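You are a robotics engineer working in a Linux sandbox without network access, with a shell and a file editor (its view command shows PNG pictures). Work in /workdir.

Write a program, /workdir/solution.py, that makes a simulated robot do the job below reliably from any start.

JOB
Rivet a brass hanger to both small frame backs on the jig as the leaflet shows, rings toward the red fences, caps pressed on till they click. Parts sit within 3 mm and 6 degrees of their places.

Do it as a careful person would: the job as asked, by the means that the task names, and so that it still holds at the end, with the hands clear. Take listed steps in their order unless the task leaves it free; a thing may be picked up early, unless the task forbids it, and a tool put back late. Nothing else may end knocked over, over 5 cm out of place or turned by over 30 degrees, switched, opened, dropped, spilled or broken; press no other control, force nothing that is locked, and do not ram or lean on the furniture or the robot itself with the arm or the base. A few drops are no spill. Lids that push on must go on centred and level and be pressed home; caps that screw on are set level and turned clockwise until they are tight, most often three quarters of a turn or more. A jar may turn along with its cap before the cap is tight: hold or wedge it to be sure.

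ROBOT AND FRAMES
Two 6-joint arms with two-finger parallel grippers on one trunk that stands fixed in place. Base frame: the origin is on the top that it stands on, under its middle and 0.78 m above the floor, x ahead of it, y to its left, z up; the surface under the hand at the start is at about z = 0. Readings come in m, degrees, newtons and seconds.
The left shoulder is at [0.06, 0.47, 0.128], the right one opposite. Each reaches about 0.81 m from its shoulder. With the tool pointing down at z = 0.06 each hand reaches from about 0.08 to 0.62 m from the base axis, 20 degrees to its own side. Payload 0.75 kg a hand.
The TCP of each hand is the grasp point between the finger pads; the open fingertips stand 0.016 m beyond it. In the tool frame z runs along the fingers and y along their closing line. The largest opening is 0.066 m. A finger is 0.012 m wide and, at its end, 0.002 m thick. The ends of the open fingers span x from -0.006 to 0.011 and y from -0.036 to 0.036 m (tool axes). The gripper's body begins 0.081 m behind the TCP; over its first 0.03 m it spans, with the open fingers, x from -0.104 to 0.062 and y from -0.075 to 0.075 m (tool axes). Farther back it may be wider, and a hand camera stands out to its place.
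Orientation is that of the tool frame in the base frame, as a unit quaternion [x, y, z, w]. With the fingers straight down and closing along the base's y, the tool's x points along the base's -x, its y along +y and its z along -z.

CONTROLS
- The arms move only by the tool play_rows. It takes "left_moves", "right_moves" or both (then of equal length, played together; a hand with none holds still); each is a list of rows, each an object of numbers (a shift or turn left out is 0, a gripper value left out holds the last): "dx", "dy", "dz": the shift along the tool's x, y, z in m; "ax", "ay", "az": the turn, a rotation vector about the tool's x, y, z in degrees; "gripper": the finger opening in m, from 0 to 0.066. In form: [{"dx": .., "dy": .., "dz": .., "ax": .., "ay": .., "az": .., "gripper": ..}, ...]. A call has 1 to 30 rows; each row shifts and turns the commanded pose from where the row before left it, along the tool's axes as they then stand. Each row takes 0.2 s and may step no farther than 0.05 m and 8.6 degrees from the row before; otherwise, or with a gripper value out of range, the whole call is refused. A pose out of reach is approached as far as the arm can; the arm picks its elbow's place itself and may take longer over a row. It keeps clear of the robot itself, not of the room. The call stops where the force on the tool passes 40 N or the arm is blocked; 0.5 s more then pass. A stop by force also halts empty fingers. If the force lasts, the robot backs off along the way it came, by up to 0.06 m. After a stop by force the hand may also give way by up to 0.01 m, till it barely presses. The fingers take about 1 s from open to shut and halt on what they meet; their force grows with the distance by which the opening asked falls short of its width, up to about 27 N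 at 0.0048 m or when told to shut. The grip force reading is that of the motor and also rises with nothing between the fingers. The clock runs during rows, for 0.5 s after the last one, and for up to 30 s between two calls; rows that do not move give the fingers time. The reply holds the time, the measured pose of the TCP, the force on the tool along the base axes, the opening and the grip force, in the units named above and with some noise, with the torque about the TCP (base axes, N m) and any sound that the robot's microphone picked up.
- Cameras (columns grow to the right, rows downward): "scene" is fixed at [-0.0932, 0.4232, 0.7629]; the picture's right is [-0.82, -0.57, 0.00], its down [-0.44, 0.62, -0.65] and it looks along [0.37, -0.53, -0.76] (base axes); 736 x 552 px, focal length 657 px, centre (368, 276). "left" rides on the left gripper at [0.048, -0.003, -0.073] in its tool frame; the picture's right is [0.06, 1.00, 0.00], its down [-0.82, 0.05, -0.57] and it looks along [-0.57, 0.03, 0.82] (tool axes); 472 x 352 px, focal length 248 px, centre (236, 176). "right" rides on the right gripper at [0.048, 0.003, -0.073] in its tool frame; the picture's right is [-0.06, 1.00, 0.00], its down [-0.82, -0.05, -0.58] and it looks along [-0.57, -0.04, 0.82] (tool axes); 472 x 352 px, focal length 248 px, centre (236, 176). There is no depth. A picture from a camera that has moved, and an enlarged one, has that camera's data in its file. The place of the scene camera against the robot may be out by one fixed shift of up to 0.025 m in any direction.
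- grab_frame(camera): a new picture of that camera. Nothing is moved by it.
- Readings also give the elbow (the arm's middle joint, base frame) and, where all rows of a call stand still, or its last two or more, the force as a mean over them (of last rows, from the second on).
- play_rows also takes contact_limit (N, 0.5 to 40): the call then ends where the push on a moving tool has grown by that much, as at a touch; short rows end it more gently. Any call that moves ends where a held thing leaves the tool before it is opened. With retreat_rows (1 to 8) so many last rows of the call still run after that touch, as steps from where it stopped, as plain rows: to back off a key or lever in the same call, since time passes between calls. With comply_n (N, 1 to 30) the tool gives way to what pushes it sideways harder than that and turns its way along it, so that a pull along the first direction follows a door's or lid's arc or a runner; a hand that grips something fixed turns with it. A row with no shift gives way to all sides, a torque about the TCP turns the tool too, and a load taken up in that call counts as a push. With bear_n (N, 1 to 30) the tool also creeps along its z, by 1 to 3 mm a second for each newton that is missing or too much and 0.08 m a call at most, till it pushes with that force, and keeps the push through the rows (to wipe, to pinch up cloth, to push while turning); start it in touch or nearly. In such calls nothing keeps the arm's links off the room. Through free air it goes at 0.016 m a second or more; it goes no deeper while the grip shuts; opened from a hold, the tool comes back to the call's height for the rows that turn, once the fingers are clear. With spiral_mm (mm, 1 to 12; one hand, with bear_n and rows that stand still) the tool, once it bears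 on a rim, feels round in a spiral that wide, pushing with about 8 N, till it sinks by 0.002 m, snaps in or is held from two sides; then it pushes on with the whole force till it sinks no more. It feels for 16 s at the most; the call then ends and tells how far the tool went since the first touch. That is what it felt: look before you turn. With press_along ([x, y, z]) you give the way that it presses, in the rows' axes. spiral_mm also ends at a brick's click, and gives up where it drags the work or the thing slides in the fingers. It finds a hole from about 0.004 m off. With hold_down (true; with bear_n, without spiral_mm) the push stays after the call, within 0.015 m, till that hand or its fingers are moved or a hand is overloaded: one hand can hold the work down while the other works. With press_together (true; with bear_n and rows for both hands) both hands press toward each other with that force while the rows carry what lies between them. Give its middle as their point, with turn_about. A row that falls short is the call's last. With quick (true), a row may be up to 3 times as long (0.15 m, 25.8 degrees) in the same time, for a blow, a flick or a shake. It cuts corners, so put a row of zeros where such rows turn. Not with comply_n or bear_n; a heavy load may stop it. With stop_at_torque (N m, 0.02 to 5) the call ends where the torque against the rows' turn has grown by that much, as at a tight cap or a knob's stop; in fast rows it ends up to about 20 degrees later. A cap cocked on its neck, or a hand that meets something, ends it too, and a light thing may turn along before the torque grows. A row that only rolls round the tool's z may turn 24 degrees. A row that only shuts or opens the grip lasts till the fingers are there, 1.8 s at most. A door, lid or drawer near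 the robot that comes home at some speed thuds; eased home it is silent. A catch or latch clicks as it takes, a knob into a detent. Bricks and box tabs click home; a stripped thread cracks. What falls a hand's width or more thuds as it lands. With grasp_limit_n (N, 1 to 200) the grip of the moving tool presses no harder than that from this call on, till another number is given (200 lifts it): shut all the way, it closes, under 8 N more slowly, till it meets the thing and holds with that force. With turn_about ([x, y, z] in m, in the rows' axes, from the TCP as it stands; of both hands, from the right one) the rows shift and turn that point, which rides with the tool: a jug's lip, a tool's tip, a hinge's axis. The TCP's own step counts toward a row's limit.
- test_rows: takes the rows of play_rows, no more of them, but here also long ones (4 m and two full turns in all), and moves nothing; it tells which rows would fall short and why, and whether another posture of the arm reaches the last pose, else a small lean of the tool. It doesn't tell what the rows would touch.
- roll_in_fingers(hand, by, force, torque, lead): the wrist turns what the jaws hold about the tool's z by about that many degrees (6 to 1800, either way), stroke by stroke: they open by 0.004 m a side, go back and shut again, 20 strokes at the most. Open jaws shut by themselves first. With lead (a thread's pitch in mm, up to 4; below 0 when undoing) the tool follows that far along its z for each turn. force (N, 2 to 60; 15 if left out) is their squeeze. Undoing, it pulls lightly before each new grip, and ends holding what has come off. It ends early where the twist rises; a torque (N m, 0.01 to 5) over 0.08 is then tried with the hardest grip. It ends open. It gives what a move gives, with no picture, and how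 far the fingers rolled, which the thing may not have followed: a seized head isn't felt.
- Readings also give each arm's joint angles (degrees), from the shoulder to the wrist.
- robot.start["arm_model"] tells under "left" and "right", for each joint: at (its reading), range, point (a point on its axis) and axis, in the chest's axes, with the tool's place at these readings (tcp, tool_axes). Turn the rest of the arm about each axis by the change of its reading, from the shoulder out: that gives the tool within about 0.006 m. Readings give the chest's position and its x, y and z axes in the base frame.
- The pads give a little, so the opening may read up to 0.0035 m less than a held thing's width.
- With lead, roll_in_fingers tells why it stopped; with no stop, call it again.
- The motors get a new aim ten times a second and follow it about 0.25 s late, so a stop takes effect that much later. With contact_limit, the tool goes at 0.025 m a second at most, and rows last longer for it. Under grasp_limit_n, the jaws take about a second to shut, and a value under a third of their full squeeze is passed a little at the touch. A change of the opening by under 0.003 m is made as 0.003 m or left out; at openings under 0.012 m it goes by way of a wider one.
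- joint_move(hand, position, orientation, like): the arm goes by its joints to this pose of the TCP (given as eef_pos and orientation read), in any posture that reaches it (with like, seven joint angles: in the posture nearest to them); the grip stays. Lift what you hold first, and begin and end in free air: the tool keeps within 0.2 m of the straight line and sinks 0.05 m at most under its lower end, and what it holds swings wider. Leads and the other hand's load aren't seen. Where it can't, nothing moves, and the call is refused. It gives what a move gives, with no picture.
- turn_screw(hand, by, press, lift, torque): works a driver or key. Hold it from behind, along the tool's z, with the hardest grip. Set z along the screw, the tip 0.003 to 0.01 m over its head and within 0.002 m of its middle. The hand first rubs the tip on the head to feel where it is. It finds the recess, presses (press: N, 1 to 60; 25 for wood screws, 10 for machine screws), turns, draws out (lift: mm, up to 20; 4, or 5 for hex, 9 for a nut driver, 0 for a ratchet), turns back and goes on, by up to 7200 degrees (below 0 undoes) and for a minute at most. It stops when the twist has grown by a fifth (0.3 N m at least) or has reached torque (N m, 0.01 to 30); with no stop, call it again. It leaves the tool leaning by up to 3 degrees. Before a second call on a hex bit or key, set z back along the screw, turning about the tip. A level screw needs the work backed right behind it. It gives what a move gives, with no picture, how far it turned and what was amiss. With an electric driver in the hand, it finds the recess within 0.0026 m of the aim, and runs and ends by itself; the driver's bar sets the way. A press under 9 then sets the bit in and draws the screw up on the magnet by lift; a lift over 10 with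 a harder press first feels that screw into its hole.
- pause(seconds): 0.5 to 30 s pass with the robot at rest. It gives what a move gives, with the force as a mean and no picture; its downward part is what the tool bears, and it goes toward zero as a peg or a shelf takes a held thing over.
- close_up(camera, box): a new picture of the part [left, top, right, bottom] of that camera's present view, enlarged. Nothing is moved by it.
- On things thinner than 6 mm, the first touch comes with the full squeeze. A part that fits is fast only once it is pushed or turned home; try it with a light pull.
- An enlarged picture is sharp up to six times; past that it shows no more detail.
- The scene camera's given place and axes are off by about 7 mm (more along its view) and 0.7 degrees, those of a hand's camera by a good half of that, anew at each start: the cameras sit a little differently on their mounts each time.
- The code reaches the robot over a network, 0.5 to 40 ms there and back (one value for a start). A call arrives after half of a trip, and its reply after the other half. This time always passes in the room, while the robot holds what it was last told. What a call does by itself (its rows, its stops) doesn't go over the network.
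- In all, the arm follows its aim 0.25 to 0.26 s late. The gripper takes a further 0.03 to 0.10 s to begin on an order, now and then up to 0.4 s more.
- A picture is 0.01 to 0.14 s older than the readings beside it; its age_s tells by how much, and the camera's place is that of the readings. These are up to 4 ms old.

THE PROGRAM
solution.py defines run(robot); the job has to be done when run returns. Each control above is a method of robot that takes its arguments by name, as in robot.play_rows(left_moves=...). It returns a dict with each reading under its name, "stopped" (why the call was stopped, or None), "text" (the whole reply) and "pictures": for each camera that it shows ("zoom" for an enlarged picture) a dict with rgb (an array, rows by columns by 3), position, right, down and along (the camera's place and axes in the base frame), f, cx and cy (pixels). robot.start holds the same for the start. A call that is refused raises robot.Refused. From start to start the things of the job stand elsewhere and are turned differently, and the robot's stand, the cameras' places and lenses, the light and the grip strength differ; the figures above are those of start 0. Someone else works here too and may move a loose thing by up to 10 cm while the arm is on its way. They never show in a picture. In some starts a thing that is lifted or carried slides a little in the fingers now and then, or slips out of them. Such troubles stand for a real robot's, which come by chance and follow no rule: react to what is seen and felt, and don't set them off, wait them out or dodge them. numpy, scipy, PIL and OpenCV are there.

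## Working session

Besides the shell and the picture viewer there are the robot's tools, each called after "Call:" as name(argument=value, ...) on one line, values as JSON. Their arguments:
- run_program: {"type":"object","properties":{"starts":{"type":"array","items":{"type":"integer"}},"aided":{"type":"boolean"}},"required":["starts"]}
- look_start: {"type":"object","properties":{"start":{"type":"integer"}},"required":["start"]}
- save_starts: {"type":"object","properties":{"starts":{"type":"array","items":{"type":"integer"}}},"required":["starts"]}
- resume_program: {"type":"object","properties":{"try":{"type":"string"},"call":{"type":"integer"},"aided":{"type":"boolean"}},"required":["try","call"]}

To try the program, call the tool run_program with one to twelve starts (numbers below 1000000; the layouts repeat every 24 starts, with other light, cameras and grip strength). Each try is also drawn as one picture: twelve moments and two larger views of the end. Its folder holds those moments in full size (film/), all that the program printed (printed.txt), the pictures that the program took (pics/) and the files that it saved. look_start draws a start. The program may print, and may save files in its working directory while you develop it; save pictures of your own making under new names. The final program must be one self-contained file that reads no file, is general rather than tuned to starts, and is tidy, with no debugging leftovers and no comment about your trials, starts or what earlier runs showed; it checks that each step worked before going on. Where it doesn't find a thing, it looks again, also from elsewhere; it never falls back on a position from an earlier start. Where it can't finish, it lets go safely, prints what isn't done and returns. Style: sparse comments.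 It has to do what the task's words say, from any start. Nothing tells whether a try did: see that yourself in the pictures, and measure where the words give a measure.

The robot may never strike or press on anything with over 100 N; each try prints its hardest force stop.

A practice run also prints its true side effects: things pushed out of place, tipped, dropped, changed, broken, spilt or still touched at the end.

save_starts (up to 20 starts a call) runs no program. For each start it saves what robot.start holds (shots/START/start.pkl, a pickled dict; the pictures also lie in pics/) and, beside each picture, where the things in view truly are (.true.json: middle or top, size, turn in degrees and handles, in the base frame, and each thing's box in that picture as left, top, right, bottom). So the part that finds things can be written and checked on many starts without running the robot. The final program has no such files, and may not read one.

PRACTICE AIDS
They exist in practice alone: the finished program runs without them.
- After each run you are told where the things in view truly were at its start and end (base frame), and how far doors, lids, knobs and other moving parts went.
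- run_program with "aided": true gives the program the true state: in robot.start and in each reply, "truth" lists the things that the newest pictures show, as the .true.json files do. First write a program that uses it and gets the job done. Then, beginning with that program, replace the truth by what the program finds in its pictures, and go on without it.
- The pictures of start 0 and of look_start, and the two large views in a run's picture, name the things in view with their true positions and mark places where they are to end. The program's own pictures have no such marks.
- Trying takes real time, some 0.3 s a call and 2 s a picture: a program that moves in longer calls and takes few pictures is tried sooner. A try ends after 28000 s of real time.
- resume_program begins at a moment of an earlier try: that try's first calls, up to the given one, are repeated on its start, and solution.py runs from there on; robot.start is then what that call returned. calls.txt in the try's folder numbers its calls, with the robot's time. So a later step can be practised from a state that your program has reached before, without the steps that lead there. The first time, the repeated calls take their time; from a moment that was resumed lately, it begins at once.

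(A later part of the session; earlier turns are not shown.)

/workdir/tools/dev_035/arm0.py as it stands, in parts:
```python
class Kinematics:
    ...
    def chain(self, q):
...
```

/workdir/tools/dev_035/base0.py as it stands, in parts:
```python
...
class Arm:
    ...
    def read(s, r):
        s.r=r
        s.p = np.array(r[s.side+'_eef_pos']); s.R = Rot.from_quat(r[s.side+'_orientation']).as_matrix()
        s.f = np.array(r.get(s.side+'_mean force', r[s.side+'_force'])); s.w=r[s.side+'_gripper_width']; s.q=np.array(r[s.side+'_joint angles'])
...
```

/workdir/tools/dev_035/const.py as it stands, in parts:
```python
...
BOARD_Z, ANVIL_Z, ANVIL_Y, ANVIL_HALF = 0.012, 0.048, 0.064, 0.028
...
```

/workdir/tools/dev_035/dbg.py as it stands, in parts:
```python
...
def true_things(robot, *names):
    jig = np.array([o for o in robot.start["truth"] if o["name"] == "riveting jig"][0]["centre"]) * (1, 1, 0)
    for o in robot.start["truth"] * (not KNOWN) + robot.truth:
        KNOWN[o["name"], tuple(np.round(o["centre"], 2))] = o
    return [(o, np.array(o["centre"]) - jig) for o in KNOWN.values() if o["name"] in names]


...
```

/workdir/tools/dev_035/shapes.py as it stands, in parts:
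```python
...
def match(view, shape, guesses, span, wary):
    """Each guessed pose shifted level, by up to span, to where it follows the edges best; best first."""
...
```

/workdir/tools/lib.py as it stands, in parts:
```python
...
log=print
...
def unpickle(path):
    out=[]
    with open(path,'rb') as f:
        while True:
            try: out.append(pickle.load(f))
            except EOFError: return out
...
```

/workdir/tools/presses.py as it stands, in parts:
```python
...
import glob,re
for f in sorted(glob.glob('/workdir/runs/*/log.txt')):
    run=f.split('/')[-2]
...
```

```bash
cd /workdir && python3 - <<'E'
import os; os.environ['MODS']='geo const arm'
exec(open('/workdir/tools/lib.py').read())
import glob,collections
R=unpickle('/workdir/runs/036_start343/record.pkl')
k=Kinematics(R[0],'left')
for e in (2,6,10,14,18,22,26,30,35,40,45):
    q=np.radians([40,40,e,0,70,0]); ax,P,T=k.chain(q); print(e,round(np.linalg.norm(P[4]-P[1])*1e3,1),end=' | ')
print(); print(R[64][2]['text'][-420:])
out=[]
for f in sorted(glob.glob('/workdir/runs/03[0-4]_*/record.pkl')+glob.glob('/workdir/runs/02[59]_*/record.pkl')):
    R=unpickle(f); low=[]
    for i in range(1,len(R)):
        n,kk,r=R[i]
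        if n=='play_rows':
            s='left' if 'left_moves' in kk else 'right'
            if r[s+'_joint angles'][3]<34: low.append(f"{i}{s[0]}{r[s+'_joint angles'][3]:.0f}")
    if low: print(f.split('/')[-2][:3]+f.split('/')[-2][9:].rjust(4),*low[:12])
E
grep -n "posture(\|\.solve(\|allows(" dev/{arm,vis,plan,setup,small,search,backs,job}.py | cut -c1-150; sed -n '/def survey/,/^    def [a-z_]*(self.*$/p' dev/search.py | head -40
```

```text
2 604.0 | 6 605.3 | 10 605.9 | 14 605.8 | 18 604.9 | 22 603.3 | 26 600.9 | 30 597.8 | 35 592.9 | 40 586.9 | 45 579.8 | 
right_force: [0.9, -0.7, -0.1]
right_mean force: [0.48, -0.05, -0.15]
right_moment: [0.01, -0.03, 0.0]
right_gripper_width: 0.0661
right_grip_force: 0.0
right_joint angles: [15.7, -29.0, 0.0, 118.7, -2.4, 89.7, 12.5]
right_elbow: [-0.03, -0.495, 0.4189]
left joints allow a turn about the tool's z of: [120.0, -220.0]
chest position: [-0.0, -0.0001, 0.128]
chest axes: [[1.0, 0.0, 0.0], [0.0, 1.0, 0.0], [0.0, 0.0, 1.0]]
025  24 43l32 46l22 47l23 226r34
025  25 42l31 172r33 439l32
025  27 42l32 153r33
025  28 42l33 45l20 46l19 149r32
025  29 42l32 45l24 46l25 164r33
025  31 42l28 49l26 162l24 212l21 258l24 260l28 323l30 449l20 477l16 491l18
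025  35 43l33 46l16 47l16 256r22
025  36 39l14 42l28 49l31 153l25 250l31 443l19 459l16
025  39 45l21 46l21
025  41 42l33 136r31 206r32
025  43 46l16 47l20 62l31 63l25 144l23 145l23 201l21 245l23 247l26 438l24 439l19 442l22
025  44 43l26 56l28 315l29 456l18 540l24
029 125 45l19 46l18
029 132 39l19 42l25 49l29 148l14 249l32 331l32 334l23 337l31 340l20 479l29 480l20 481l20
029 134 45l22 46l23 162r28
030 139 42l32 45l25 46l22 61l19 62l14 138l32 139l28 191l13 238l33 321l28 322l19 323l20
030 151 42l32 49l31 61l17 62l17 64l17 174l14 230l14 277l17 338l29 360l30 361l28 377l30
030 156 39l18 42l25 49l26 147l14 244l14 246l16 307l25 310l33 326l26 327l26 465l31 466l28
031 145 42l29 496l30
031 146 45l15 46l14 195r32
031 147 42l28
031 150 42l31 176r22
031 151 42l33 49l31 61l17 62l14 163l21 164l21 218l16 264l25 266l27 331l29 345l31 346l29
031 153 39l23 42l31 49l31 60l16 61l14 184l15 234l23 280l24 282l26 341l29 357l29 358l29
033 319 45l18 46l15 61l27 62l25 207l34 238l18 290l20 336l19 338l23 403l25 404l18 405l18
034 145 42l28 493l31
034 146 45l15 46l14 201r32
034 153 39l24 42l30 49l30 60l16 61l16 63l13 65l20 191l18 193l14 195l26 249l23 293l24
034  31 42l28 49l26 241l24 290l22 292l22 338l23 340l27 404l31 552l16 555l34 573l22 574l21
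034 319 45l18 46l16 61l26 62l23 209l32 238l21 287l21 333l21 538l16 541l18 555l21 556l13
034  43 46l17 47l17 62l28 63l24 146l22 147l21 202l19 248l20 457l21 458l14 461l20 476l21
dev/arm.py:68:            step = np.linalg.solve(J.T @ J + 1e-6 * np.eye(6), J.T @ e)
dev/arm.py:72:    def allows(self, q, margin=0.05):
dev/arm.py:123:        return q - self.offsets if q is not None and self.kin.allows(q - self.offsets) else None
dev/arm.py:125:    def posture(self, T):
dev/arm.py:136:                if self.kin.allows(q - self.offsets, 0.09) and q[4] > 0.25:
dev/arm.py:143:            q = self.solve(P, q)
dev/arm.py:222:            q = self.solve(P, q)
dev/arm.py:237:        joints = lambda axis, h: self.solve(tip_at(turn(axis, sway * h / 0.008) @ T[:3, :3], P + h * Z, point), goal)
dev/vis.py:45:            x = x - spread * np.linalg.solve(H, J.T @ (w * r) + x / spread)
dev/plan.py:122:        goal = arm.posture(T)
dev/plan.py:126:        onward = [arm.solve(P, goal) for P in onward]
dev/plan.py:158:        q = arm.posture(T)
dev/small.py:42:    q = arm.posture(T) if free > margin else None
dev/small.py:43:    if q is None or q[2] < 0.6 or arm.solve(shifted(T, 0.035 * Z), q) is None or room.arm_room(arm, q) < 0.005:
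dev/small.py:98:               if R[2, 2] < -0.6 and arm.posture(beside(shape, H, R, P)) is not None]
dev/backs.py:55:        path = [arm.posture(poses[0])]
dev/backs.py:57:            path.append(None if path[-1] is None else arm.solve(P, path[-1]))
dev/backs.py:96:        joints = [arm.posture(P) for P in poses]
```

```bash
cd /workdir && cat > tools/backerr.py <<'E'
import os; os.environ['MODS']='geo const arm'
exec(open('/workdir/tools/lib.py').read())
import glob,re
rows={1:[],-1:[]}
for f in sorted(glob.glob('/workdir/runs/*/log.txt')):
    run=f.split('/')[-2]
    if int(run[:3]) not in map(int,sys.argv[1:]): continue
    R=unpickle(f.replace('log.txt','record.pkl'))
    if not R[0].get('truth'): continue
    jig=np.array([o for o in R[0]['truth'] if o['name']=='riveting jig'][0]['centre'])*(1,1,0)
    for l in open(f):
        m=re.match(r'\[(\d+)\] ----- \w+ (-?1)',l)
        if m: side=int(m[2])
        m=re.match(r'\[(\d+)\] inspect back \S+ \[(.*?)\] \[(.*?)\]',l)
        if m:
            d,a=np.array(m[2].split(),float),np.array(m[3].split(),float)
            o=min((o for o in R[int(m[1])][2]['truth'] if o['name']=='small frame back'),key=lambda o:abs(o['centre'][1]-jig[1]-side*ANVIL_Y))
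            t=(o['centre']-jig-(0,side*ANVIL_Y,0))*1e3
            rows[side].append((t[0],t[1],o['yaw']+90,d[0]-t[0],d[1]-t[1],a[2]-o['yaw']-90))
for s,r in rows.items(): r=np.array(r); print(s,len(r),'true x y yaw | meas err x y yaw: mean',r.mean(0),'sd',r.std(0),'max',abs(r).max(0))
E
python3 tools/backerr.py 25 29 30 31 33 34; grep -n -A22 "^def sight_jig" dev/vis.py; grep -n -A24 "^def recognise" dev/shapes.py; grep -n -B1 -A16 "def survey" dev/search.py
```

```text
1 31 true x y yaw | meas err x y yaw: mean [-1.13 -1.26  0.77 -0.29 -0.32 -0.04] sd [0.34 0.76 0.42 0.43 0.49 0.26] max [2.   2.   1.   1.22 1.11 0.53]
-1 31 true x y yaw | meas err x y yaw: mean [-1.16  0.84 -0.39 -0.54  0.09 -0.03] sd [0.37 0.81 0.49 0.59 0.42 0.36] max [2.   2.   1.   1.33 0.81 0.56]
115:def sight_jig(arm, view, rough, in_sight=None):
116-    """Locate the hand's camera against the jig and add that to the arm's calibration."""
117-    if rough:
118-        tilts = np.radians(list(itertools.product(range(-10, 11), range(-10, 11), range(-8, 9, 2))))
119-        poses = np.tile(np.eye(4), (len(tilts), 1, 1))
120-        poses[:, :3, :3] = rot(tilts)
121-        view.T = inv(best_pose(view, poses @ inv(view.T)))
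122-    edges = jig_edges(view.T[:3, 3])
123-    if in_sight:
124-        edges = edges[in_sight(view.T[:3, 3], edges[:, :3] + 0.0005 * Z)]
125-    sighting = locate_camera(view, edges, (0.02, 0.1), (12, 10, 8, 6, 4, 3, 2, 2), 80)
126-    if sighting:
127-        arm.calibrate(*sighting, arm.q)
128-    return bool(sighting)
129-
130-
131-def sight_fingers(arm, views):
132-    """Locate the camera against the open fingers, which alone stay sharp in the mean of several views."""
133-    view, edges = copy.copy(arm.lens), []
134-    view.rgb, view.T = np.mean([v.rgb for v in views], 0), arm.mount
135-    for s in (-1, 1):
136-        near, far = vec(0.00932, s * 0.03141, 0.016), vec(-0.00153, s * 0.03295, 0.016)
137-        ridges = (near, vec(0.2235, s * 0.362, -1), 0.045), (far, vec(-0.168, 0, -1), 0.05), (far, X, 0.008)
174:def recognise(view, shape, guesses, span, spread, wary=0):
175-    """How well the best pose near the guesses fits (0 to 1), and that pose; wary discounts mere straight lines."""
176-    rough = match(view, shape, guesses, span, wary)
177-    view = shrunk(view, apply(inv(view.T), rough[0][1][:3, 3])[2] / shape.grain / view.f)
178-    field = field_of(view, view.f, 0.7)
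179-    fits = [refine(view, shape, T, spread, (4, 3, 2, 2)) for _, T in rough[:8]]
180-    return max(((agreement(field, shape, T, wary), T) for T in fits), key=lambda f: f[0])
```

```bash
cd /workdir; ls; wc -l dev/*.py; cat dev/arm.py
```

```text
__pycache__
dev
pics
runs
shots
solution.py
start0
tools
   301 dev/arm.py
    44 dev/arm0.py
   189 dev/backs.py
    46 dev/base0.py
    10 dev/const.py
    62 dev/dbg.py
   123 dev/geo.py
    25 dev/inject.py
     5 dev/inject2.py
     9 dev/inject3.py
   267 dev/job.py
   167 dev/plan.py
   131 dev/search.py
    48 dev/setup.py
   180 dev/shapes.py
   273 dev/small.py
     3 dev/stop.py
   142 dev/vis.py
    37 dev/x1.py
    24 dev/x2.py
    31 dev/x3.py
    31 dev/x4.py
    57 dev/x5.py
    50 dev/x6.py
    17 dev/x7.py
  2272 total


class Trouble(Exception):
    """A step did not work out."""


MISHAPS = Trouble, ValueError, cv2.error


def gap(A, B):
    return np.concatenate([B[:3, 3] - A[:3, 3], rotvec(B[:3, :3] @ A[:3, :3].T)])


def between(A, B, step, swing):
    e = gap(A, B)
    n = int(max(1, np.ceil(np.linalg.norm(e[:3]) / step), np.ceil(np.linalg.norm(e[3:]) / swing)))
    return [pose(rot(t * e[3:]) @ A[:3, :3], A[:3, 3] + t * e[:3]) for t in np.arange(1, n + 1) / n]


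def shifted(T, d):
    return pose(T[:3, :3], T[:3, 3] + d)


def tip_at(R, P, point=TIP):
    return pose(R, P - R @ point)


def facing(yaw, lean=0.0, roll=0.0):
    """Tool axes: down, leaning by so many degrees toward the heading yaw, rolled about the fingers."""
    return turn(Z, yaw) @ turn(Y, 180 - lean) @ turn(Z, roll)


class Kinematics:
    def __init__(self, start, side):
        model = start["arm_model"][side]
        self.used = [i for i, (lo, hi) in enumerate(model["range"]) if hi > lo]
        chest = pose(np.eye(3), start["chest position"])
        self.at = np.radians(model["at"])[self.used]
        self.limits = np.radians(model["range"])[self.used]
        self.axes = unit(np.array(model["axis"])[self.used])
        self.points = apply(chest, np.array(model["point"])[self.used])
        u, _, vt = np.linalg.svd(np.array(model["tool_axes"]).T)
        self.tool = chest @ pose(u @ vt, model["tcp"])
        self.skew = np.array([np.cross(np.eye(3), a) for a in self.axes])

    def chain(self, q):
        R, p, axes, points = np.eye(3), np.zeros(3), [], []
        for a, c, K, d in zip(self.axes, self.points, self.skew, q - self.at):
            axes.append(R @ a)
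            points.append(R @ c + p)
            R = R @ (np.eye(3) + np.sin(d) * K + (1 - np.cos(d)) * K @ K)
            p = points[-1] - R @ c
        return np.array(axes), np.array(points), pose(R, p) @ self.tool

    def forward(self, q):
        return self.chain(q)[2]

    def jacobian(self, q):
        axes, points, T = self.chain(q)
        return np.vstack([np.cross(axes, T[:3, 3] - points).T, axes.T]), T

    def inverse(self, T, q):
        for _ in range(40):
            J, now = self.jacobian(q)
            e = gap(now, T)
            if np.abs(e).max() < 1e-6:
                return q
            step = np.linalg.solve(J.T @ J + 1e-6 * np.eye(6), J.T @ e)
            q = q + step * min(1, 0.4 / np.abs(step).max())
        return None

    def allows(self, q, margin=0.05):
        return bool(np.all((q > self.limits[:, 0] + margin) & (q < self.limits[:, 1] - margin)))


class Arm:
    """One arm, in the frame of the jig. Its joints stick, so commands lead by a learnt dead band."""

    def __init__(self, robot, side):
        self.robot, self.side = robot, side
        self.sign = 1 if side == "left" else -1
        self.kin = Kinematics(robot.start, side)
        self.base = self.stand = np.eye(4)
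        self.pair, self.held, self.clicks = [self], None, 0
        self.offsets, self.errors, self.sightings = np.zeros(6), np.zeros(18), []
        self.read(robot.start)
        self.aim = self.kin.forward(self.q)
        self.lens = View(robot.start["pictures"][side])
        self.mount = self.given_mount = inv(self.aim) @ self.lens.T
        self.band = np.radians([0.1, 0.5, 0.25, 0.1, 0.1, 0.1])
        self.doubt = np.array([np.diag(np.radians([0.3, b]) ** 2) for b in (0.05, 0.2, 0.1, 0.05, 0.05, 0.05)])

    def read(self, reply):
        get = lambda name: reply[f"{self.side}_{name}"]
        q = np.radians(get("joint angles"))[self.kin.used]
        J, T = self.kin.jacobian(q)
        e = gap(T, pose(Rotation.from_quat(get("orientation")).as_matrix(), get("eef_pos")))
        weight = vec(15, 15, 15, 1, 1, 1)
        A = np.vstack([J * weight[:, None], np.eye(6)])
        self.q = q + np.linalg.lstsq(A, np.r_[e * weight, np.zeros(6)], rcond=None)[0]
        self.force = np.array(reply.get(f"{self.side}_mean force", get("force")))
        self.width = get("gripper_width")
        self.clicks += any(sound in str(reply.get("heard")) for sound in ("snap", "click"))

    def call(self, control, **options):
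        try:
            return getattr(self.robot, control)(**options)
        except self.robot.Refused as refusal:
            raise Trouble(f"the robot refused: {refusal}") from refusal

    def play(self, rows, **options):
        """Both arms take in the reply, for an idle arm creeps too."""
        reply = self.call("play_rows", **{f"{self.side}_moves": rows}, **options)
        for arm in self.pair:
            arm.read(reply)
        return reply

    def tool(self, q=None):
        return self.base @ self.kin.forward((self.q if q is None else q) + self.offsets)

    def solve(self, T, near=None):
        q = self.kin.inverse(inv(self.base) @ T, (self.q if near is None else near) + self.offsets)
        return q - self.offsets if q is not None and self.kin.allows(q - self.offsets) else None

    def posture(self, T):
        """The joint angles for a pose, with the elbow up and the wrist bent away from its dead centre."""
        local = inv(self.base) @ T
        wrist = apply(local, (0, 0, -0.2)) - self.kin.points[0]
        heading = -self.sign * np.arctan2(wrist[1], wrist[0])
        for roll in (0, 1.5, -1.5):
            q = self.kin.inverse(local, vec(heading, 0.1, 1.4, roll, 1.4, 0))
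            if q is not None:
                q = (q + np.pi) % (2 * np.pi) - np.pi
                if q[4] < 0:
                    q[3:] = q[3] - np.copysign(np.pi, q[3]), -q[4], q[5] - np.copysign(np.pi, q[5])
                if self.kin.allows(q - self.offsets, 0.09) and q[4] > 0.25:
                    return q - self.offsets
        return None

    def rise(self, q, by):
        path = [q]
        for P in between(self.tool(q), shifted(self.tool(q), by * Z), 0.02, 1) if by > 0 else []:
            q = self.solve(P, q)
            if q is None or q[4] < 0.15:
                break
            path.append(q)
        return path

    def rows(self, poses):
        steps = [inv(A) @ B for A, B in zip([self.aim] + poses, poses)]
        values = [np.r_[D[:3, 3], np.degrees(rotvec(D[:3, :3]))].round(8).tolist() for D in steps]
        return [dict(zip(("dx", "dy", "dz", "ax", "ay", "az"), row)) for row in values]

    def can(self, path, onward):
        """Whether the robot would let the arm run through these joint positions, with leeway at the onward ones."""
        leeway = [shifted(self.kin.forward(q), 0.006 * (d - Z / 2)) for q in onward for d in (X, Y, -X, -Y)]
        poses = [self.kin.forward(q) for q in path[::-1][::1 + len(path) // (30 - len(leeway))][::-1]] + leeway
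        text = self.call("test_rows", **{f"{self.side}_moves": self.rows(poses)})["text"]
        keep("can", text)
        return "every row is in reach" in text

    def send(self, aims, grip=None):
        """Play joint aims; gives why the arm stopped short, if it did."""
        poses = [self.aim]
        for q in aims:
            poses += between(poses[-1], self.kin.forward(q), 0.048, 0.145)
        for i in range(1, len(poses), 30):
            rows = self.rows(poses[i:i + 30])
            if grip is not None:
                rows[0]["gripper"] = float(grip)
            reply = self.play(rows)
            self.aim = poses[i:i + 30][-1]
            stop = reply["stopped"] or "out of reach" * ("out of reach" in reply["text"])
            if stop:
                self.aim = self.kin.forward(self.q)
                self.doubt[:, 0, 0] += np.radians(1) ** 2
                return stop
        return None

    def follow(self, path, grip=None, free=True):
        """Run through joint positions; free says that nothing is touched, so the miss is all friction."""
        start = last = self.q
        before = ([start] + path)[-2]
        if np.abs(path[-1] - before).max() > 0.03:
            path = path[:-1] + [before + t * (path[-1] - before) for t in (0.6, 0.9, 1)]
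        aims, way = [], np.zeros(6)
        for q in path:
            moving = np.abs(q - last) > 1e-4
            way = np.where(moving, np.sign(q - last), way)
            last = np.where(moving, q, last)
            aims.append(q + way * self.band)
        stop = self.send(aims + [aims[-1]] * 3, grip)
        if stop:
            raise Trouble(f"the {self.side} arm was stopped: {stop}")
        if free and self.force[2] > 15:
            self.doubt[:, 0, 0] += np.radians(1) ** 2
            raise Trouble(f"the {self.side} hand has come down on something")
        if free:
            self.learn(start, path[-1], way)

    def learn(self, start, goal, way):
        """Share the miss between the dead band and an error in the pose taken to be commanded."""
        miss, drift = goal - self.q, np.zeros(6)
        keep("learn", (self.side, start, goal, self.q, way, self.band.copy()))
        if np.abs(miss).max() > 0.015:
            log("resync", self.side, np.degrees(miss))
            self.doubt[:, 0, 0] += miss ** 2
        self.doubt[:, 0, 0] += (0.01 * np.linalg.norm(goal - start)) ** 2 + np.radians(0.05) ** 2
        self.doubt[:, 1, 1] += np.radians(0.005) ** 2
        for j in np.flatnonzero(way):
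            h = vec(1, way[j])
            gain = self.doubt[j] @ h / (h @ self.doubt[j] @ h + np.radians(0.08) ** 2)
            drift[j] = gain[0] * miss[j]
            self.band[j] = np.clip(self.band[j] + gain[1] * miss[j], 0, 0.03)
            self.doubt[j] -= np.outer(gain, h @ self.doubt[j])
        self.aim = self.kin.forward(self.kin.inverse(self.aim, goal) - drift)

    def line(self, T, step=0.03, start=None):
        q = self.q if start is None else start
        path = []
        for P in between(self.tool(q), T, step, 4 * step + 0.01):
            q = self.solve(P, q)
            if q is None:
                raise Trouble(f"the {self.side} arm cannot reach")
            path.append(q)
        return path

    def move(self, T, step=0.03, grip=None, free=True):
        self.follow(self.line(T, step), grip, free)

    def poise(self, T, point, above, within, sway=2):
        """Hover with a point of the tool right over where T has it; gives the joints as a function of that height.

        Small steps and reversals stick, so each try is a hop along a slope on which every joint keeps moving.
        """
        goal, P = self.line(T)[-1], apply(T, point)
        joints = lambda axis, h: self.solve(tip_at(turn(axis, sway * h / 0.008) @ T[:3, :3], P + h * Z, point), goal)
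        ends = [(joints(axis, 0.008), joints(axis, -0.008)) for axis in unit(box_points(-np.ones(3), np.ones(3), 1.1))]
        curves = [((a - b) / 0.016, (a + b - 2 * goal) / 2 / 0.008 ** 2)
                  for a, b in ends if a is not None and b is not None]
        if not curves:
            raise Trouble(f"the {self.side} arm cannot reach")
        slope, bend = max(curves, key=lambda c: np.min(np.abs(c[0] / self.band.clip(0.002))[:5]))
        at = lambda height: goal + height * slope + height ** 2 * bend
        for k in range(12):
            self.follow([at(above + 0.007)] * 2 + [at(above)])
            miss = apply(self.tool(), point) - P - above * Z
            if np.linalg.norm(miss * (1, 1, 0.5)) < within * (1 + k / 10):
                break
        log("poise", k, miss * 1e3, "elbow", round(np.degrees(goal[2])))
        return at

    def press(self, point, force):
        """Bear straight down with a point of the tool: each soft joint is led by its share of the load."""
        J, T = self.kin.jacobian(self.q)
        down = -force * inv(self.base)[:3, 2]
        lead = J.T @ np.r_[down, np.cross(T[:3, :3] @ point, down)] / JOINT_STIFFNESS
        return self.send([self.q + lead] * 4)

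    def grip(self, width, limit=200):
        self.play([{"gripper": float(width)}, {}, {}], grasp_limit_n=limit)
        return self.width

    def view(self, picture):
        view = View(picture)
        view.T = self.tool() @ self.mount
        view.fingers = np.split(apply(inv(self.mount), finger_points(self.width)), 2)
        return view

    def look(self):
        return self.view(self.call("grab_frame", camera=self.side)["pictures"][self.side])

    def zoom(self, P, radius):
        """An enlarged picture round a point."""
        C = apply(inv(self.tool() @ self.mount), P)
        size = self.lens.size
        half = np.clip(radius * self.lens.f / C[2], size[1] / 12, size[1] / 2) * size / size[1]
        middle = np.clip(self.lens.pixel(C), half, size - half)
        return self.enlarge(np.r_[middle - half, middle + half])

    def enlarge(self, box):
        box = np.round(box).astype(int).tolist()
        return self.view(self.call("close_up", camera=self.side, box=box)["pictures"]["zoom"])

    def calibrate(self, camera, information, q=None):
        """Add a sighting of the camera's true pose, at joints q or else in the tool's frame, and refit the arm."""
        floor = np.diag(vec(2e-4, 2e-4, 2e-4, 1e-3, 1e-3, 1e-3) ** 2)
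        weight = np.linalg.cholesky(np.linalg.inv(np.linalg.inv(information) + floor)).T
        self.sightings.append((q, camera, weight))
        spread = np.r_[np.repeat((0.01, 0.05, 0.004, 0.007), 3), 0.02, 0.02, 0.003, 0.01, 0.01, 0.03]

        def misfit(x):
            self.offsets, self.mount, self.base = x[:6], self.given_mount @ nudge(x[6:12]), self.stand @ nudge(x[12:])
            out = [x / spread]
            for joints, seen, w in self.sightings:
                D = inv(seen) @ (self.mount if joints is None else self.tool(joints) @ self.mount)
                out.append(w @ np.r_[D[:3, 3], rotvec(D[:3, :3])])
            return np.concatenate(out)

        self.errors = least_squares(misfit, self.errors, loss="soft_l1", f_scale=2, x_scale=spread).x
        misfit(self.errors)
```

```bash
cd /workdir; python3 tools/strip.py; cmp solution.py tools/final_035.py; cat dev/setup.py dev/const.py
```

```text
unused in edges {'eye'}
1793 lines; longest 120 ; over 130: 0 ; over 120: 0


def aimed(arm, R, target, reach):
    """The tool pose with axes R whose camera has the target in its free upper part, reach away."""
    sight = arm.mount[:3, :3] @ unit(vec(0, -0.38, 1))
    return pose(R, target - R @ (arm.mount[:3, 3] + reach * sight))


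def locate(room):
    left, right = room.arms
    for arm, x, y in ((right, 0.27, -0.1), (left, 0.27, 0.08), (right, 0.35, -0.15), (right, 0.2, -0.1)):
        for each in room.arms:
            each.base = each.stand = np.eye(4)
            T = pose(facing(0), (x, y, 0.25) if each is arm else (0.26, each.sign * 0.41, 0.25))
            each.move(T, grip=0.066)
        arm.base = arm.stand = inv(find_jig(arm.look()))
        if sight_jig(arm, arm.look(), True):
            return arm
    raise Trouble("the jig is not to be seen")


def calibrate(room, arm):
    s, views = arm.sign, []
    for yaw, lean, roll, y, reach in ((-90, 12, -90, 0.02, 0.27), (-90, 5, -20, 0.02, 0.24), (-60, 0, -110, 0.03, 0.2),
                                      (0, 0, 0, 0.064, 0.17), (-10, 35, 0, 0.02, 0.22), (-25, 70, -90, 0.03, 0.26),
                                      (-140, 25, -140, 0.02, 0.22), (-90, 35, 0, 0.0, 0.22)):
        R = facing(s * yaw, lean, s * roll)
        for T in (aimed(arm, R, vec(0.02, s * (y + more), ANVIL_Z), reach) for more in (0, 0.03, 0.06)):
            if room.visit(arm, T):
                views.append(arm.look())
                sight_jig(arm, views[-1], len(arm.sightings) < 3)
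                break
    if len(arm.sightings) < 4:
        raise Trouble(f"the {arm.side} camera does not find the jig")
    sight_fingers(arm, views)
    log(arm.side, "offsets", np.degrees(arm.errors[:6]), "mount", arm.errors[6:9] * 1e3, np.degrees(arm.errors[9:12]),
        "base", inv(arm.base)[:3, 3] * 1e3, np.degrees(rotvec(arm.base[:3, :3])), "band", np.degrees(arm.band))


def prepare(room):
    first = locate(room)
    second = room.other(first)
    second.base = first.base
    calibrate(room, first)
    room.park(first)
    second.base = second.stand = first.base
    calibrate(room, second)
    room.park(second)

# Lengths in metres. The working frame has its origin on the table under the jig's middle, x toward the fences.
BOARD_Z, ANVIL_Z, ANVIL_Y, ANVIL_HALF = 0.012, 0.048, 0.064, 0.028
POCKET_X, POCKET_R, BACK_Z, TIP_Z = 0.04, 0.0078, 0.051, 0.0605
STAND_Y, POST_Y, POST_Z, PEG_X = 0.205, 0.302, 0.024, -0.018
FLOORS = (-0.007, 0, BOARD_Z, 0.018, ANVIL_Z, BACK_Z)
TIP = vec(0.003, 0, 0.016)
STEEL, RED, WOOD = unit(vec((-0.6, 0.3, 1), (1, -0.7, -0.3), (1, -0.25, -0.4)))
OPEN, SPARE = 0.066, 0.011
JOINT_STIFFNESS = vec(43, 265, 227, 10.4, 37, 10.4)
```

```bash
cd /workdir; cat dev/plan.py dev/backs.py
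```

```text
def finger_points(width):
    back = np.r_[0:0.06:0.003, 0.06:0.09:0.008]
    half, thick = np.minimum(0.005 + 0.36 * back, 0.027), np.minimum(0.002 + 0.43 * back, 0.026)
    return np.vstack([np.column_stack([TIP[0] + a * half, side * (width / 2 + b * thick), TIP[2] - back])
                      for side in (-1, 1) for a in (-1, -0.5, 0, 0.5, 1) for b in (0, 1)])


HAND_POINTS = np.vstack([box_points(*map(np.array, corners), 0.015) for corners in (
    ((-0.023, -0.075, -0.106), (0.023, 0.075, -0.08)), ((-0.036, -0.03, -0.19), (0.036, 0.03, -0.1)),
    ((0.04, -0.01, -0.092), (0.062, 0.01, -0.066)), ((-0.105, -0.022, -0.158), (-0.05, 0.022, -0.11)))])


def block(lo, hi):
    lo, hi = np.array(lo), np.array(hi)
    return pose(np.eye(3), (lo + hi) / 2), (hi - lo) / 2


def slab(T):
    return T @ spot(0, 0, -0.001), BACK.half + 0.0025 * Z


def distance(P, solid):
    d = np.abs(apply(inv(solid[0]), P)) - solid[1]
    return np.linalg.norm(np.maximum(d, 0), axis=-1) + np.minimum(d.max(-1), 0)


class Room:
    """What the arms have to keep clear of."""

    def __init__(self, arms):
        self.arms, self.loose, self.trail, self.misses, self.clicks = arms, {}, None, [], {}
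        for arm in arms:
            arm.pair = arms
        self.fixed = [
            block((-0.5, -0.8, -0.05), (0.062, 0.8, 0)), block((0, -0.8, -0.05), (0.16, 0.209, 0)),  # paving
            block((0, -0.8, -0.05), (0.5, 0.15, 0)),
            block((-0.14, -0.34, -0.05), (0.14, 0.34, BOARD_Z)),  # board
            block((-0.115, -0.13, 0), (0.115, 0.13, 0.019)),  # jig
            (pose(turn(Y, 25), (0.245, -0.1, 0.12)), vec(0.03, 0.215, 0.155)),  # leaflet
            (pose(turn(Z, -75), (-0.075, 0.4, 0.039)), vec(0.031, 0.016, 0.039)),  # stamp
            (pose(turn(Z, 26), (0.2, -0.46, 0.038)), vec(0.09, 0.095, 0.038)),  # caddy
            block((-0.1, -0.9, 0), (0.18, -0.6, 0.16)),  # spare boards
            block((-0.125, 0.49, 0), (0.35, 0.7, 0.035))]  # ink pad and rubble
        for s in (-1, 1):
            y, h = s * ANVIL_Y, ANVIL_HALF
            self.fixed += [block((-0.06, y - h, 0), (0.091, y + h, ANVIL_Z)),
                           block((0.091, y - h, 0), (0.103, y + h, 0.058)),
                           block((-0.055, s * STAND_Y - 0.025, 0), (0.055, s * STAND_Y + 0.025, ANVIL_Z)),
                           block((-0.027, s * POST_Y - 0.005, 0), (0.017, s * POST_Y + 0.005, POST_Z))]
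        self.stacks = [block((0.03, y - 0.015, 0), (0.085, y + 0.015, 0.063)) for y in (-ANVIL_Y, ANVIL_Y)]
        for s in (-1, 1):
            self.loose["back", s] = slab(spot(0, s * STAND_Y, ANVIL_Z))
            self.loose["hanger", s] = block((-0.027, s * POST_Y - 0.015, 0.02), (0.026, s * POST_Y + 0.015, 0.03))

    def solids(self):
        return self.fixed + list(self.loose.values())

    def missed(self, P):
        """The closing lines along which the fingers have tried in vain at a place."""
        return [line for Q, line in self.misses if np.linalg.norm(P - Q) < 0.005]

    def level(self, P):
        """The height of whatever lies at these places."""
        z = np.full(np.shape(P)[:-1], FLOORS[0])
        for T, half in self.solids():
            over = np.all(np.abs(apply(inv(T), P * vec(1, 1, 0) + T[2, 3] * Z)[..., :2]) < half[:2], -1)
            z = np.where(over, np.maximum(z, T[2, 3] + half[2]), z)
        return z

    def in_sight(self, eye, P):
        seen = np.ones(len(P), bool)
        for T, half in self.solids():
            a, b = apply(inv(T), P), apply(inv(T), eye)
            t = (np.stack([-half, half])[:, None] - a) / (b - a + 1e-12)
            seen &= np.maximum(t.min(0).max(1), 0) > np.minimum(t.max(0).min(1), 1)
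        return seen

    def limbs(self, arm, q):
        joints = apply(arm.base, arm.kin.chain(q + arm.offsets)[1])
        t = np.linspace(0, 1, 10)[:, None]
        return np.vstack([a + t * (b - a) for a, b in ((joints[1], joints[2]), (joints[2], joints[4]))])

    def body_room(self, T):
        body = apply(T, HAND_POINTS)
        return min([body[:, 2].min()] + [distance(body, s).min() for s in self.solids()])

    def hand_room(self, T, width, load=None, floor=True):
        """The hand's distance from things; without floor, from none that lie below the fingertips."""
        P = apply(T, finger_points(width) if load is None else np.vstack([finger_points(width), load]))
        low = -1 if floor else P[:, 2].min() + 0.001
        return min([self.body_room(T)] + [P[:, 2].min()] * floor
                   + [distance(P, s).min() for s in self.solids() + self.stacks * floor if s[0][2, 3] + s[1][2] > low])

    def body_points(self, arm, q):
        """Points that stand for a whole arm, and their radii."""
        limbs = self.limbs(arm, q)
        hand = apply(arm.tool(q), np.vstack([HAND_POINTS[::3], finger_points(arm.width)[::17]]))
        return np.vstack([limbs, hand]), np.r_[np.full(len(limbs), 0.04), np.full(len(hand), 0.005)]

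    def arm_room(self, arm, q):
        P, radii = self.body_points(arm, q)
        limbs, hand = P[radii > 0.01], P[radii < 0.01]
        trunk = np.linalg.norm(P[:, :2] - arm.base[:2, 3], axis=1) - radii - np.where(P[:, 2] < 0.08, 0.06, 0.03)
        foot = np.linalg.norm(hand[:, :2] - limbs[0, :2], axis=1)
        foot -= np.interp(hand[:, 2], (0.1, 0.17, 0.22), (0.105, 0.08, 0))
        own = np.linalg.norm(hand[:, None] - limbs[:10], axis=2) - 0.035
        return min([gaps.min() for gaps in (trunk, foot, own)] + [distance(limbs, s).min() - 0.04 for s in self.fixed])

    def other(self, arm):
        return self.arms[self.arms[0] is arm]

    def room(self, arm, q):
        (A, a), (B, b) = self.body_points(arm, q), self.body_points(self.other(arm), self.other(arm).q)
        apart = np.linalg.norm(A[:, None] - B, axis=2) - a[:, None] - b
        load = apply(arm.held[1], arm.held[0].points[::2]) if arm.held else None
        return min(self.hand_room(arm.tool(q), arm.width, load), self.arm_room(arm, q), apart.min())

    def route(self, arm, T, *onward):
        """Straight up, across by the joints, straight down; as low as leaves room, and open to the poses onward."""
        goal = arm.posture(T)
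        if goal is None:
            return None
        now, ways = arm.tool(), []
        onward = [arm.solve(P, goal) for P in onward]
        if any(q is None for q in onward):
            return None
        for height in (0, 0.07, 0.1, 0.13, 0.16, 0.2, 0.24):
            up, down = (arm.rise(q, height - P[2, 3]) for q, P in ((arm.q, now), (goal, T)))
            n = 2 + int(np.abs(down[-1] - up[-1]).max() / 0.07)
            across = [up[-1] + t * (down[-1] - up[-1]) for t in (1 - np.cos(np.linspace(0, np.pi, n + 1))) / 2]
            room = min(self.room(arm, q) for q in across)
            path = up[1:] + across[1:] + down[-2::-1]
            if room > 0.018 and arm.can(path, onward):
                return path
            if 0.004 < room <= 0.018:
                ways.append((room, path))
        return next((path for _, path in sorted(ways, key=lambda w: -w[0]) if arm.can(path, onward)), None)

    def reach(self, arm, T, *onward, grip=None):
        """Go to a pose if there is a way."""
        for _ in range(3):
            path = self.route(arm, T, *onward)
            if path is None:
                break
            arm.follow(path, grip)
            if np.linalg.norm(gap(arm.tool(), T)[:3]) < 0.012:
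                return True
        return False

    def travel(self, arm, T, grip=None):
        if not self.reach(arm, T, grip=grip):
            raise Trouble(f"no clear way for the {arm.side} hand")

    def visit(self, arm, T):
        """Go to a pose to look from, if there is ample room."""
        q = arm.posture(T)
        if q is None or min(self.hand_room(T, OPEN), self.arm_room(arm, q)) < 0.022:
            return False
        self.park(self.other(arm))
        return self.reach(arm, T, grip=OPEN)

    def park(self, arm):
        T = arm.base @ pose(facing(0), (0.26, arm.sign * 0.41, 0.22))
        if np.linalg.norm(gap(arm.tool(), T)[:3]) > 0.025:
            self.travel(arm, T)


def fit_outline(arm, view, T):
    """Refine a back's pose by its outline in a whole view and its hole in an enlarged one, and rate the hole."""
    near = arm.zoom(apply(T, BACK.hole), 0.02)
    sharp, hole = recognise(near, HOLE, [T @ spot(*BACK.hole)], 0.007, LEVEL)
    keep_view("watch", near, ("hole", hole, sharp))
    T, rim = tip_at(T[:3, :3], hole[:3, 3], BACK.hole), HOLE.edges(spot(*BACK.hole), None)
    for final, reaches in ((False, (10, 8, 6, 4, 3)), (True, (3, 2, 2))):
        sides = BACK.edges(np.eye(4), apply(inv(T), view.T[:3, 3]), final)
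        model = lambda x, v: carried(T @ nudge(x), sides if v is view else rim)
        T = T @ nudge(fit_edges([view, near], model, (0.005, 0.005, 0.005, 0.05, 0.1, 0.1), reaches)[0])
    keep_view("watch", view, ("frame back", T, sharp))
    return sharp, T


def see_back(room, arm):
    """The pose of this side's back, which lies near where it last was; its hole tells the ends apart."""
    x, y = room.loose["back", arm.sign][0][:2, 3]
    for far in (0.02, 0.06):
        look_at(room, vec(x, y, BACK_Z), 0.27, [arm], (-90, -60, 90))
        view = arm.look()
        places = patch(x - far, x + far, y - far, y + far, ANVIL_Z, 0.015)
        score, T = recognise(view, BACK, [pose(turn(Z, a), P) for a in range(0, 180, 4) for P in places], 0.008, FLAT)
        keep_view("watch", view, ("frame back", T, score))
        ends, span = [T, T @ pose(turn(Z, 180), np.zeros(3))], 0.002 if on_stand(T, arm.sign) else 0.008
        holes = [watch(arm, HOLE, E @ spot(*BACK.hole), span, LEVEL)[0] for E in ends]
        T = ends[np.argmax(holes)]
        log("back", round(score, 2), np.round(holes, 2), T[:3, 3] * 1e3, round(heading(T[:3, 0]), 1))
        if min(score, max(holes)) > 0.25:
            T = T if on_stand(T, arm.sign) else fit_outline(arm, view, T)[1]
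            room.loose["back", arm.sign] = slab(T)
            return T
    raise Trouble("the frame back is not to be seen")


def on_stand(T, side):
    return abs(T[0, 3]) < 0.05 and abs(T[1, 3] - side * STAND_Y) < 0.025


def stand_place(side):
    """How a back lies ready on its stand: hole toward the fences, near end turned away from the shoulder."""
    return pose(turn(Z, 16 * side), (-0.004, side * (STAND_Y + 0.003), ANVIL_Z))


def swing_back(room, arm, T, goal, angle):
    """Turn a back on its stand: one finger pins it near the middle while the other pushes its long edge."""
    way, middle, plans = np.sign(angle), apply(T, BACK.middle), []
    for finger, side in itertools.product((1, -1), (0, 180)):
        first, poses = heading(T[:3, 0]) + side - 48 * way, []
        for t in np.linspace(0, 1, 4 + int(abs(angle) / 6)):
            about = turn(Z, first + t * (1.08 * angle + 6 * way))
            pin = middle + t * (goal - middle) + 0.013 * about @ X - 0.005 * Z
            poses.append(tip_at(about @ turn(Y, 4.5) @ facing(90 * finger), pin, TIP + finger * 0.034 * Y))
        path = [arm.posture(poses[0])]
        for P in poses:
            path.append(None if path[-1] is None else arm.solve(P, path[-1]))
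        if path[-1] is not None:
            drift = turn(Z, heading(T[:3, 0]) + side + angle / 2) @ Y * angle * 1.5e-4
            cost = np.linalg.norm(middle + drift - goal) + 0.001 * np.abs(np.array(path)[:, 5]).max()
            plans.append((cost, poses[0], path[1:]))
    for _, first, path in sorted(plans, key=lambda p: p[0]):
        if room.reach(arm, shifted(first, 0.025 * Z), first, grip=OPEN):
            arm.move(shifted(first, 0.009 * Z), 0.01)
            arm.follow(arm.line(first, 0.003) + path[1:], free=False)
            log("turned", round(angle), gap(arm.tool(path[-1]), arm.tool())[:3] * 1e3, arm.force)
            return arm.move(shifted(arm.tool(), 0.025 * Z), 0.008)
    raise Trouble("the frame back cannot be turned round")


def square_back(room, arm):
    """Have this side's back lie ready on its stand; gives its pose."""
    place = stand_place(arm.sign)
    for _ in range(9):
        T = see_back(room, arm)
        angle = heading(T[:3, :3].T @ place[:3, 0])
        if not on_stand(T, arm.sign):
            take_back(room, arm, T, place)
            put_back(room, arm, place)
        elif abs(angle) < 7 and np.abs(gap(place, T)[:2]).max() < 0.011:
            return T
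        else:
            swing_back(room, arm, T, apply(place, BACK.middle), angle / np.ceil(abs(angle) / 65 + 1e-9))
    raise Trouble("the frame back will not lie square")


def edge_grips(room, arm, T, goal):
    """Level grips on the near end of a back that also serve at its goal, the best first."""
    options = []
    for across, yaw, roll in itertools.product((-0.032, -0.016, 0, 0.016, 0.032), range(-35, 36, 5), (-90, 90)):
        G = tip_at(facing(yaw, 83, roll), vec(-0.07, across, 0.026))
        lever, fingers = abs(np.cross(apply(G, TIP), G[:3, 2])[2]), apply(T @ G, finger_points(OPEN))
        if lever > 0.03 or min(distance(fingers, solid).min() for solid in room.fixed) < 0.003:
            continue
        poses = [place @ shifted(G, -back * G[:3, 2]) for place in (goal, T) for back in (0.04, 0)]
        joints = [arm.posture(P) for P in poses]
        if all(q is not None for q in joints):
            free = min(0.012, *map(room.body_room, poses), *(0.002 + room.arm_room(arm, q) / 3 for q in joints))
            options += [(0.2 * lever + 3e-5 * abs(yaw) - free, T @ G)] * int(free > 0.003)
    return [G for _, G in sorted(options, key=lambda o: o[0])]


def take_back(room, arm, T, goal):
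    """Pinch the overhanging end of a back and lift it."""
    for G in edge_grips(room, arm, T, goal):
        before = shifted(G, -0.04 * G[:3, 2] - 0.005 * Z)
        if room.reach(arm, shifted(before, 0.03 * Z), before, G, grip=OPEN):
            break
    else:
        raise Trouble("the end of the frame back is out of reach")
    arm.follow(arm.line(before, 0.01))
    arm.move(G, 0.01)
    log("in", gap(G, arm.tool())[:3] * 1e3, np.degrees(gap(G, arm.tool())[3:]), np.degrees(arm.q), apply(inv(T) @ G, TIP) * 1e3)
    if arm.grip(0) < 0.001:
        raise Trouble("the fingers missed the frame back")
    tips = apply(arm.tool(), TIP)
    R = rot(np.cross(T[:3, 2], arm.tool()[:3, 1] * np.sign(G[2, 1]))) @ T[:3, :3]
    H = inv(arm.tool()) @ tip_at(R, tips, apply(inv(T), tips) * (1, 1, 0) + 0.0015 * Z)
    del room.loose["back", arm.sign]
    arm.held = BACK, H
    arm.move(shifted(arm.tool(), 0.02 * Z), 0.01)


def over_rivet(room, H, tip, yaw=0):
    """The tool pose that has a held back's hole at a rivet's tip, sloping no more than keeps the hand off the bench."""
    for slope in np.arange(6, 20, 0.5):
        R = turn(Z, yaw) @ turn(Y, slope)
        lowest = tip_at(R, tip * (1, 1, 0) + ANVIL_Z * Z, vec(POCKET_X, 0, 0.05 * np.radians(-slope)))
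        if room.body_room(lowest @ inv(H)) > 0.008:
            break
    return tip_at(R, tip, BACK.hole) @ inv(H)


def see_held_back(arm, watcher, span):
    view, T = watcher.look(), arm.tool() @ arm.held[1]
    score, T = recognise(view, BACK, [T @ pose(turn(Z, a), np.zeros(3)) for a in range(-12, 13, 2)], span, FREE)
    sharp, T = fit_outline(watcher, view, T)
    log("held", round(score, 2), round(sharp, 2), gap(arm.tool() @ arm.held[1], T)[:3] * 1e3, np.degrees(rotvec(T[:3, :3])), "hole", apply(T, BACK.hole) * 1e3)
    if score < 0.35 or sharp < 0.25:
        raise Trouble("the frame back is not seen in the hand")
    arm.held = BACK, inv(arm.tool()) @ T
    return arm.held[1]


def let_down(room, arm):
    """Open, so that the end of the back sinks on the lower finger, and draw away."""
    T = arm.tool() @ arm.held[1]
    room.loose["back", arm.sign] = slab(pose(turn(Z, heading(T[:3, 0])), vec(*T[:2, 3], ANVIL_Z)))
    arm.grip(OPEN)
    arm.held = None
    clear = shifted(arm.tool(), min(0, 0.074 - apply(arm.tool(), TIP)[2]) * Z)
    arm.move(shifted(clear, -0.04 * clear[:3, 2] - 0.005 * Z), 0.01)
    arm.move(shifted(arm.tool(), 0.03 * Z), 0.01)


def put_back(room, arm, place):
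    G = over_rivet(room, arm.held[1], apply(place, BACK.hole) + 0.008 * Z, heading(place[:3, 0]))
    room.travel(arm, shifted(G, 0.018 * Z))
    arm.follow(arm.line(G, 0.006), free=False)
    let_down(room, arm)


def uncover(room, side):
    """Lay this side's back on its empty anvil, so as to get at what is under it."""
    arm, place = room.arms[side < 0], spot(-0.007, side * ANVIL_Y, ANVIL_Z)
    if on_stand(room.loose["back", side][0], side):
        room.park(room.other(arm))
        take_back(room, arm, square_back(room, arm), place)
        put_back(room, arm, place)


def lay_back(room, arm, watcher, tip):
    """Thread a held back on to a rivet, guided by the other hand's camera."""
    aim = vec(min(tip[0], POCKET_X) - 0.0002, *tip[1:])
    room.travel(arm, shifted(over_rivet(room, arm.held[1], aim), 0.018 * Z))
    for k in range(5):
        H = see_held_back(arm, watcher, 0.015)
        arm.move(shifted(over_rivet(room, H, aim), 0.011 * Z), 0.01)
        if k == 0:
            continue
        at = arm.poise(shifted(over_rivet(room, H, aim), 0.003 * Z), apply(H, BACK.hole), 0.002, 5e-4, 1)
        arm.follow([at(0), at(-0.0025), at(-0.005)], free=False)
        score, stub = watch(watcher, CROWN, spot(*tip), 0.002, LEVEL)
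        sharp, seen = watch(watcher, HOLE, arm.tool() @ H @ spot(*BACK.hole), 0.004, LEVEL)
        log("down", (apply(arm.tool() @ H, BACK.hole) - tip) * 1e3, "stub", round(score, 2), (stub[:3, 3] - tip) * 1e3, "hole", round(sharp, 2), (seen[:3, 3] - tip) * 1e3)
        if min(score, sharp) > 0.4 and np.hypot(*gap(stub, seen)[:2]) < 0.0017:
            return let_down(room, arm)
        arm.move(shifted(arm.tool(), 0.012 * Z), 0.006)
    raise Trouble("the frame back does not go over the rivet")
```

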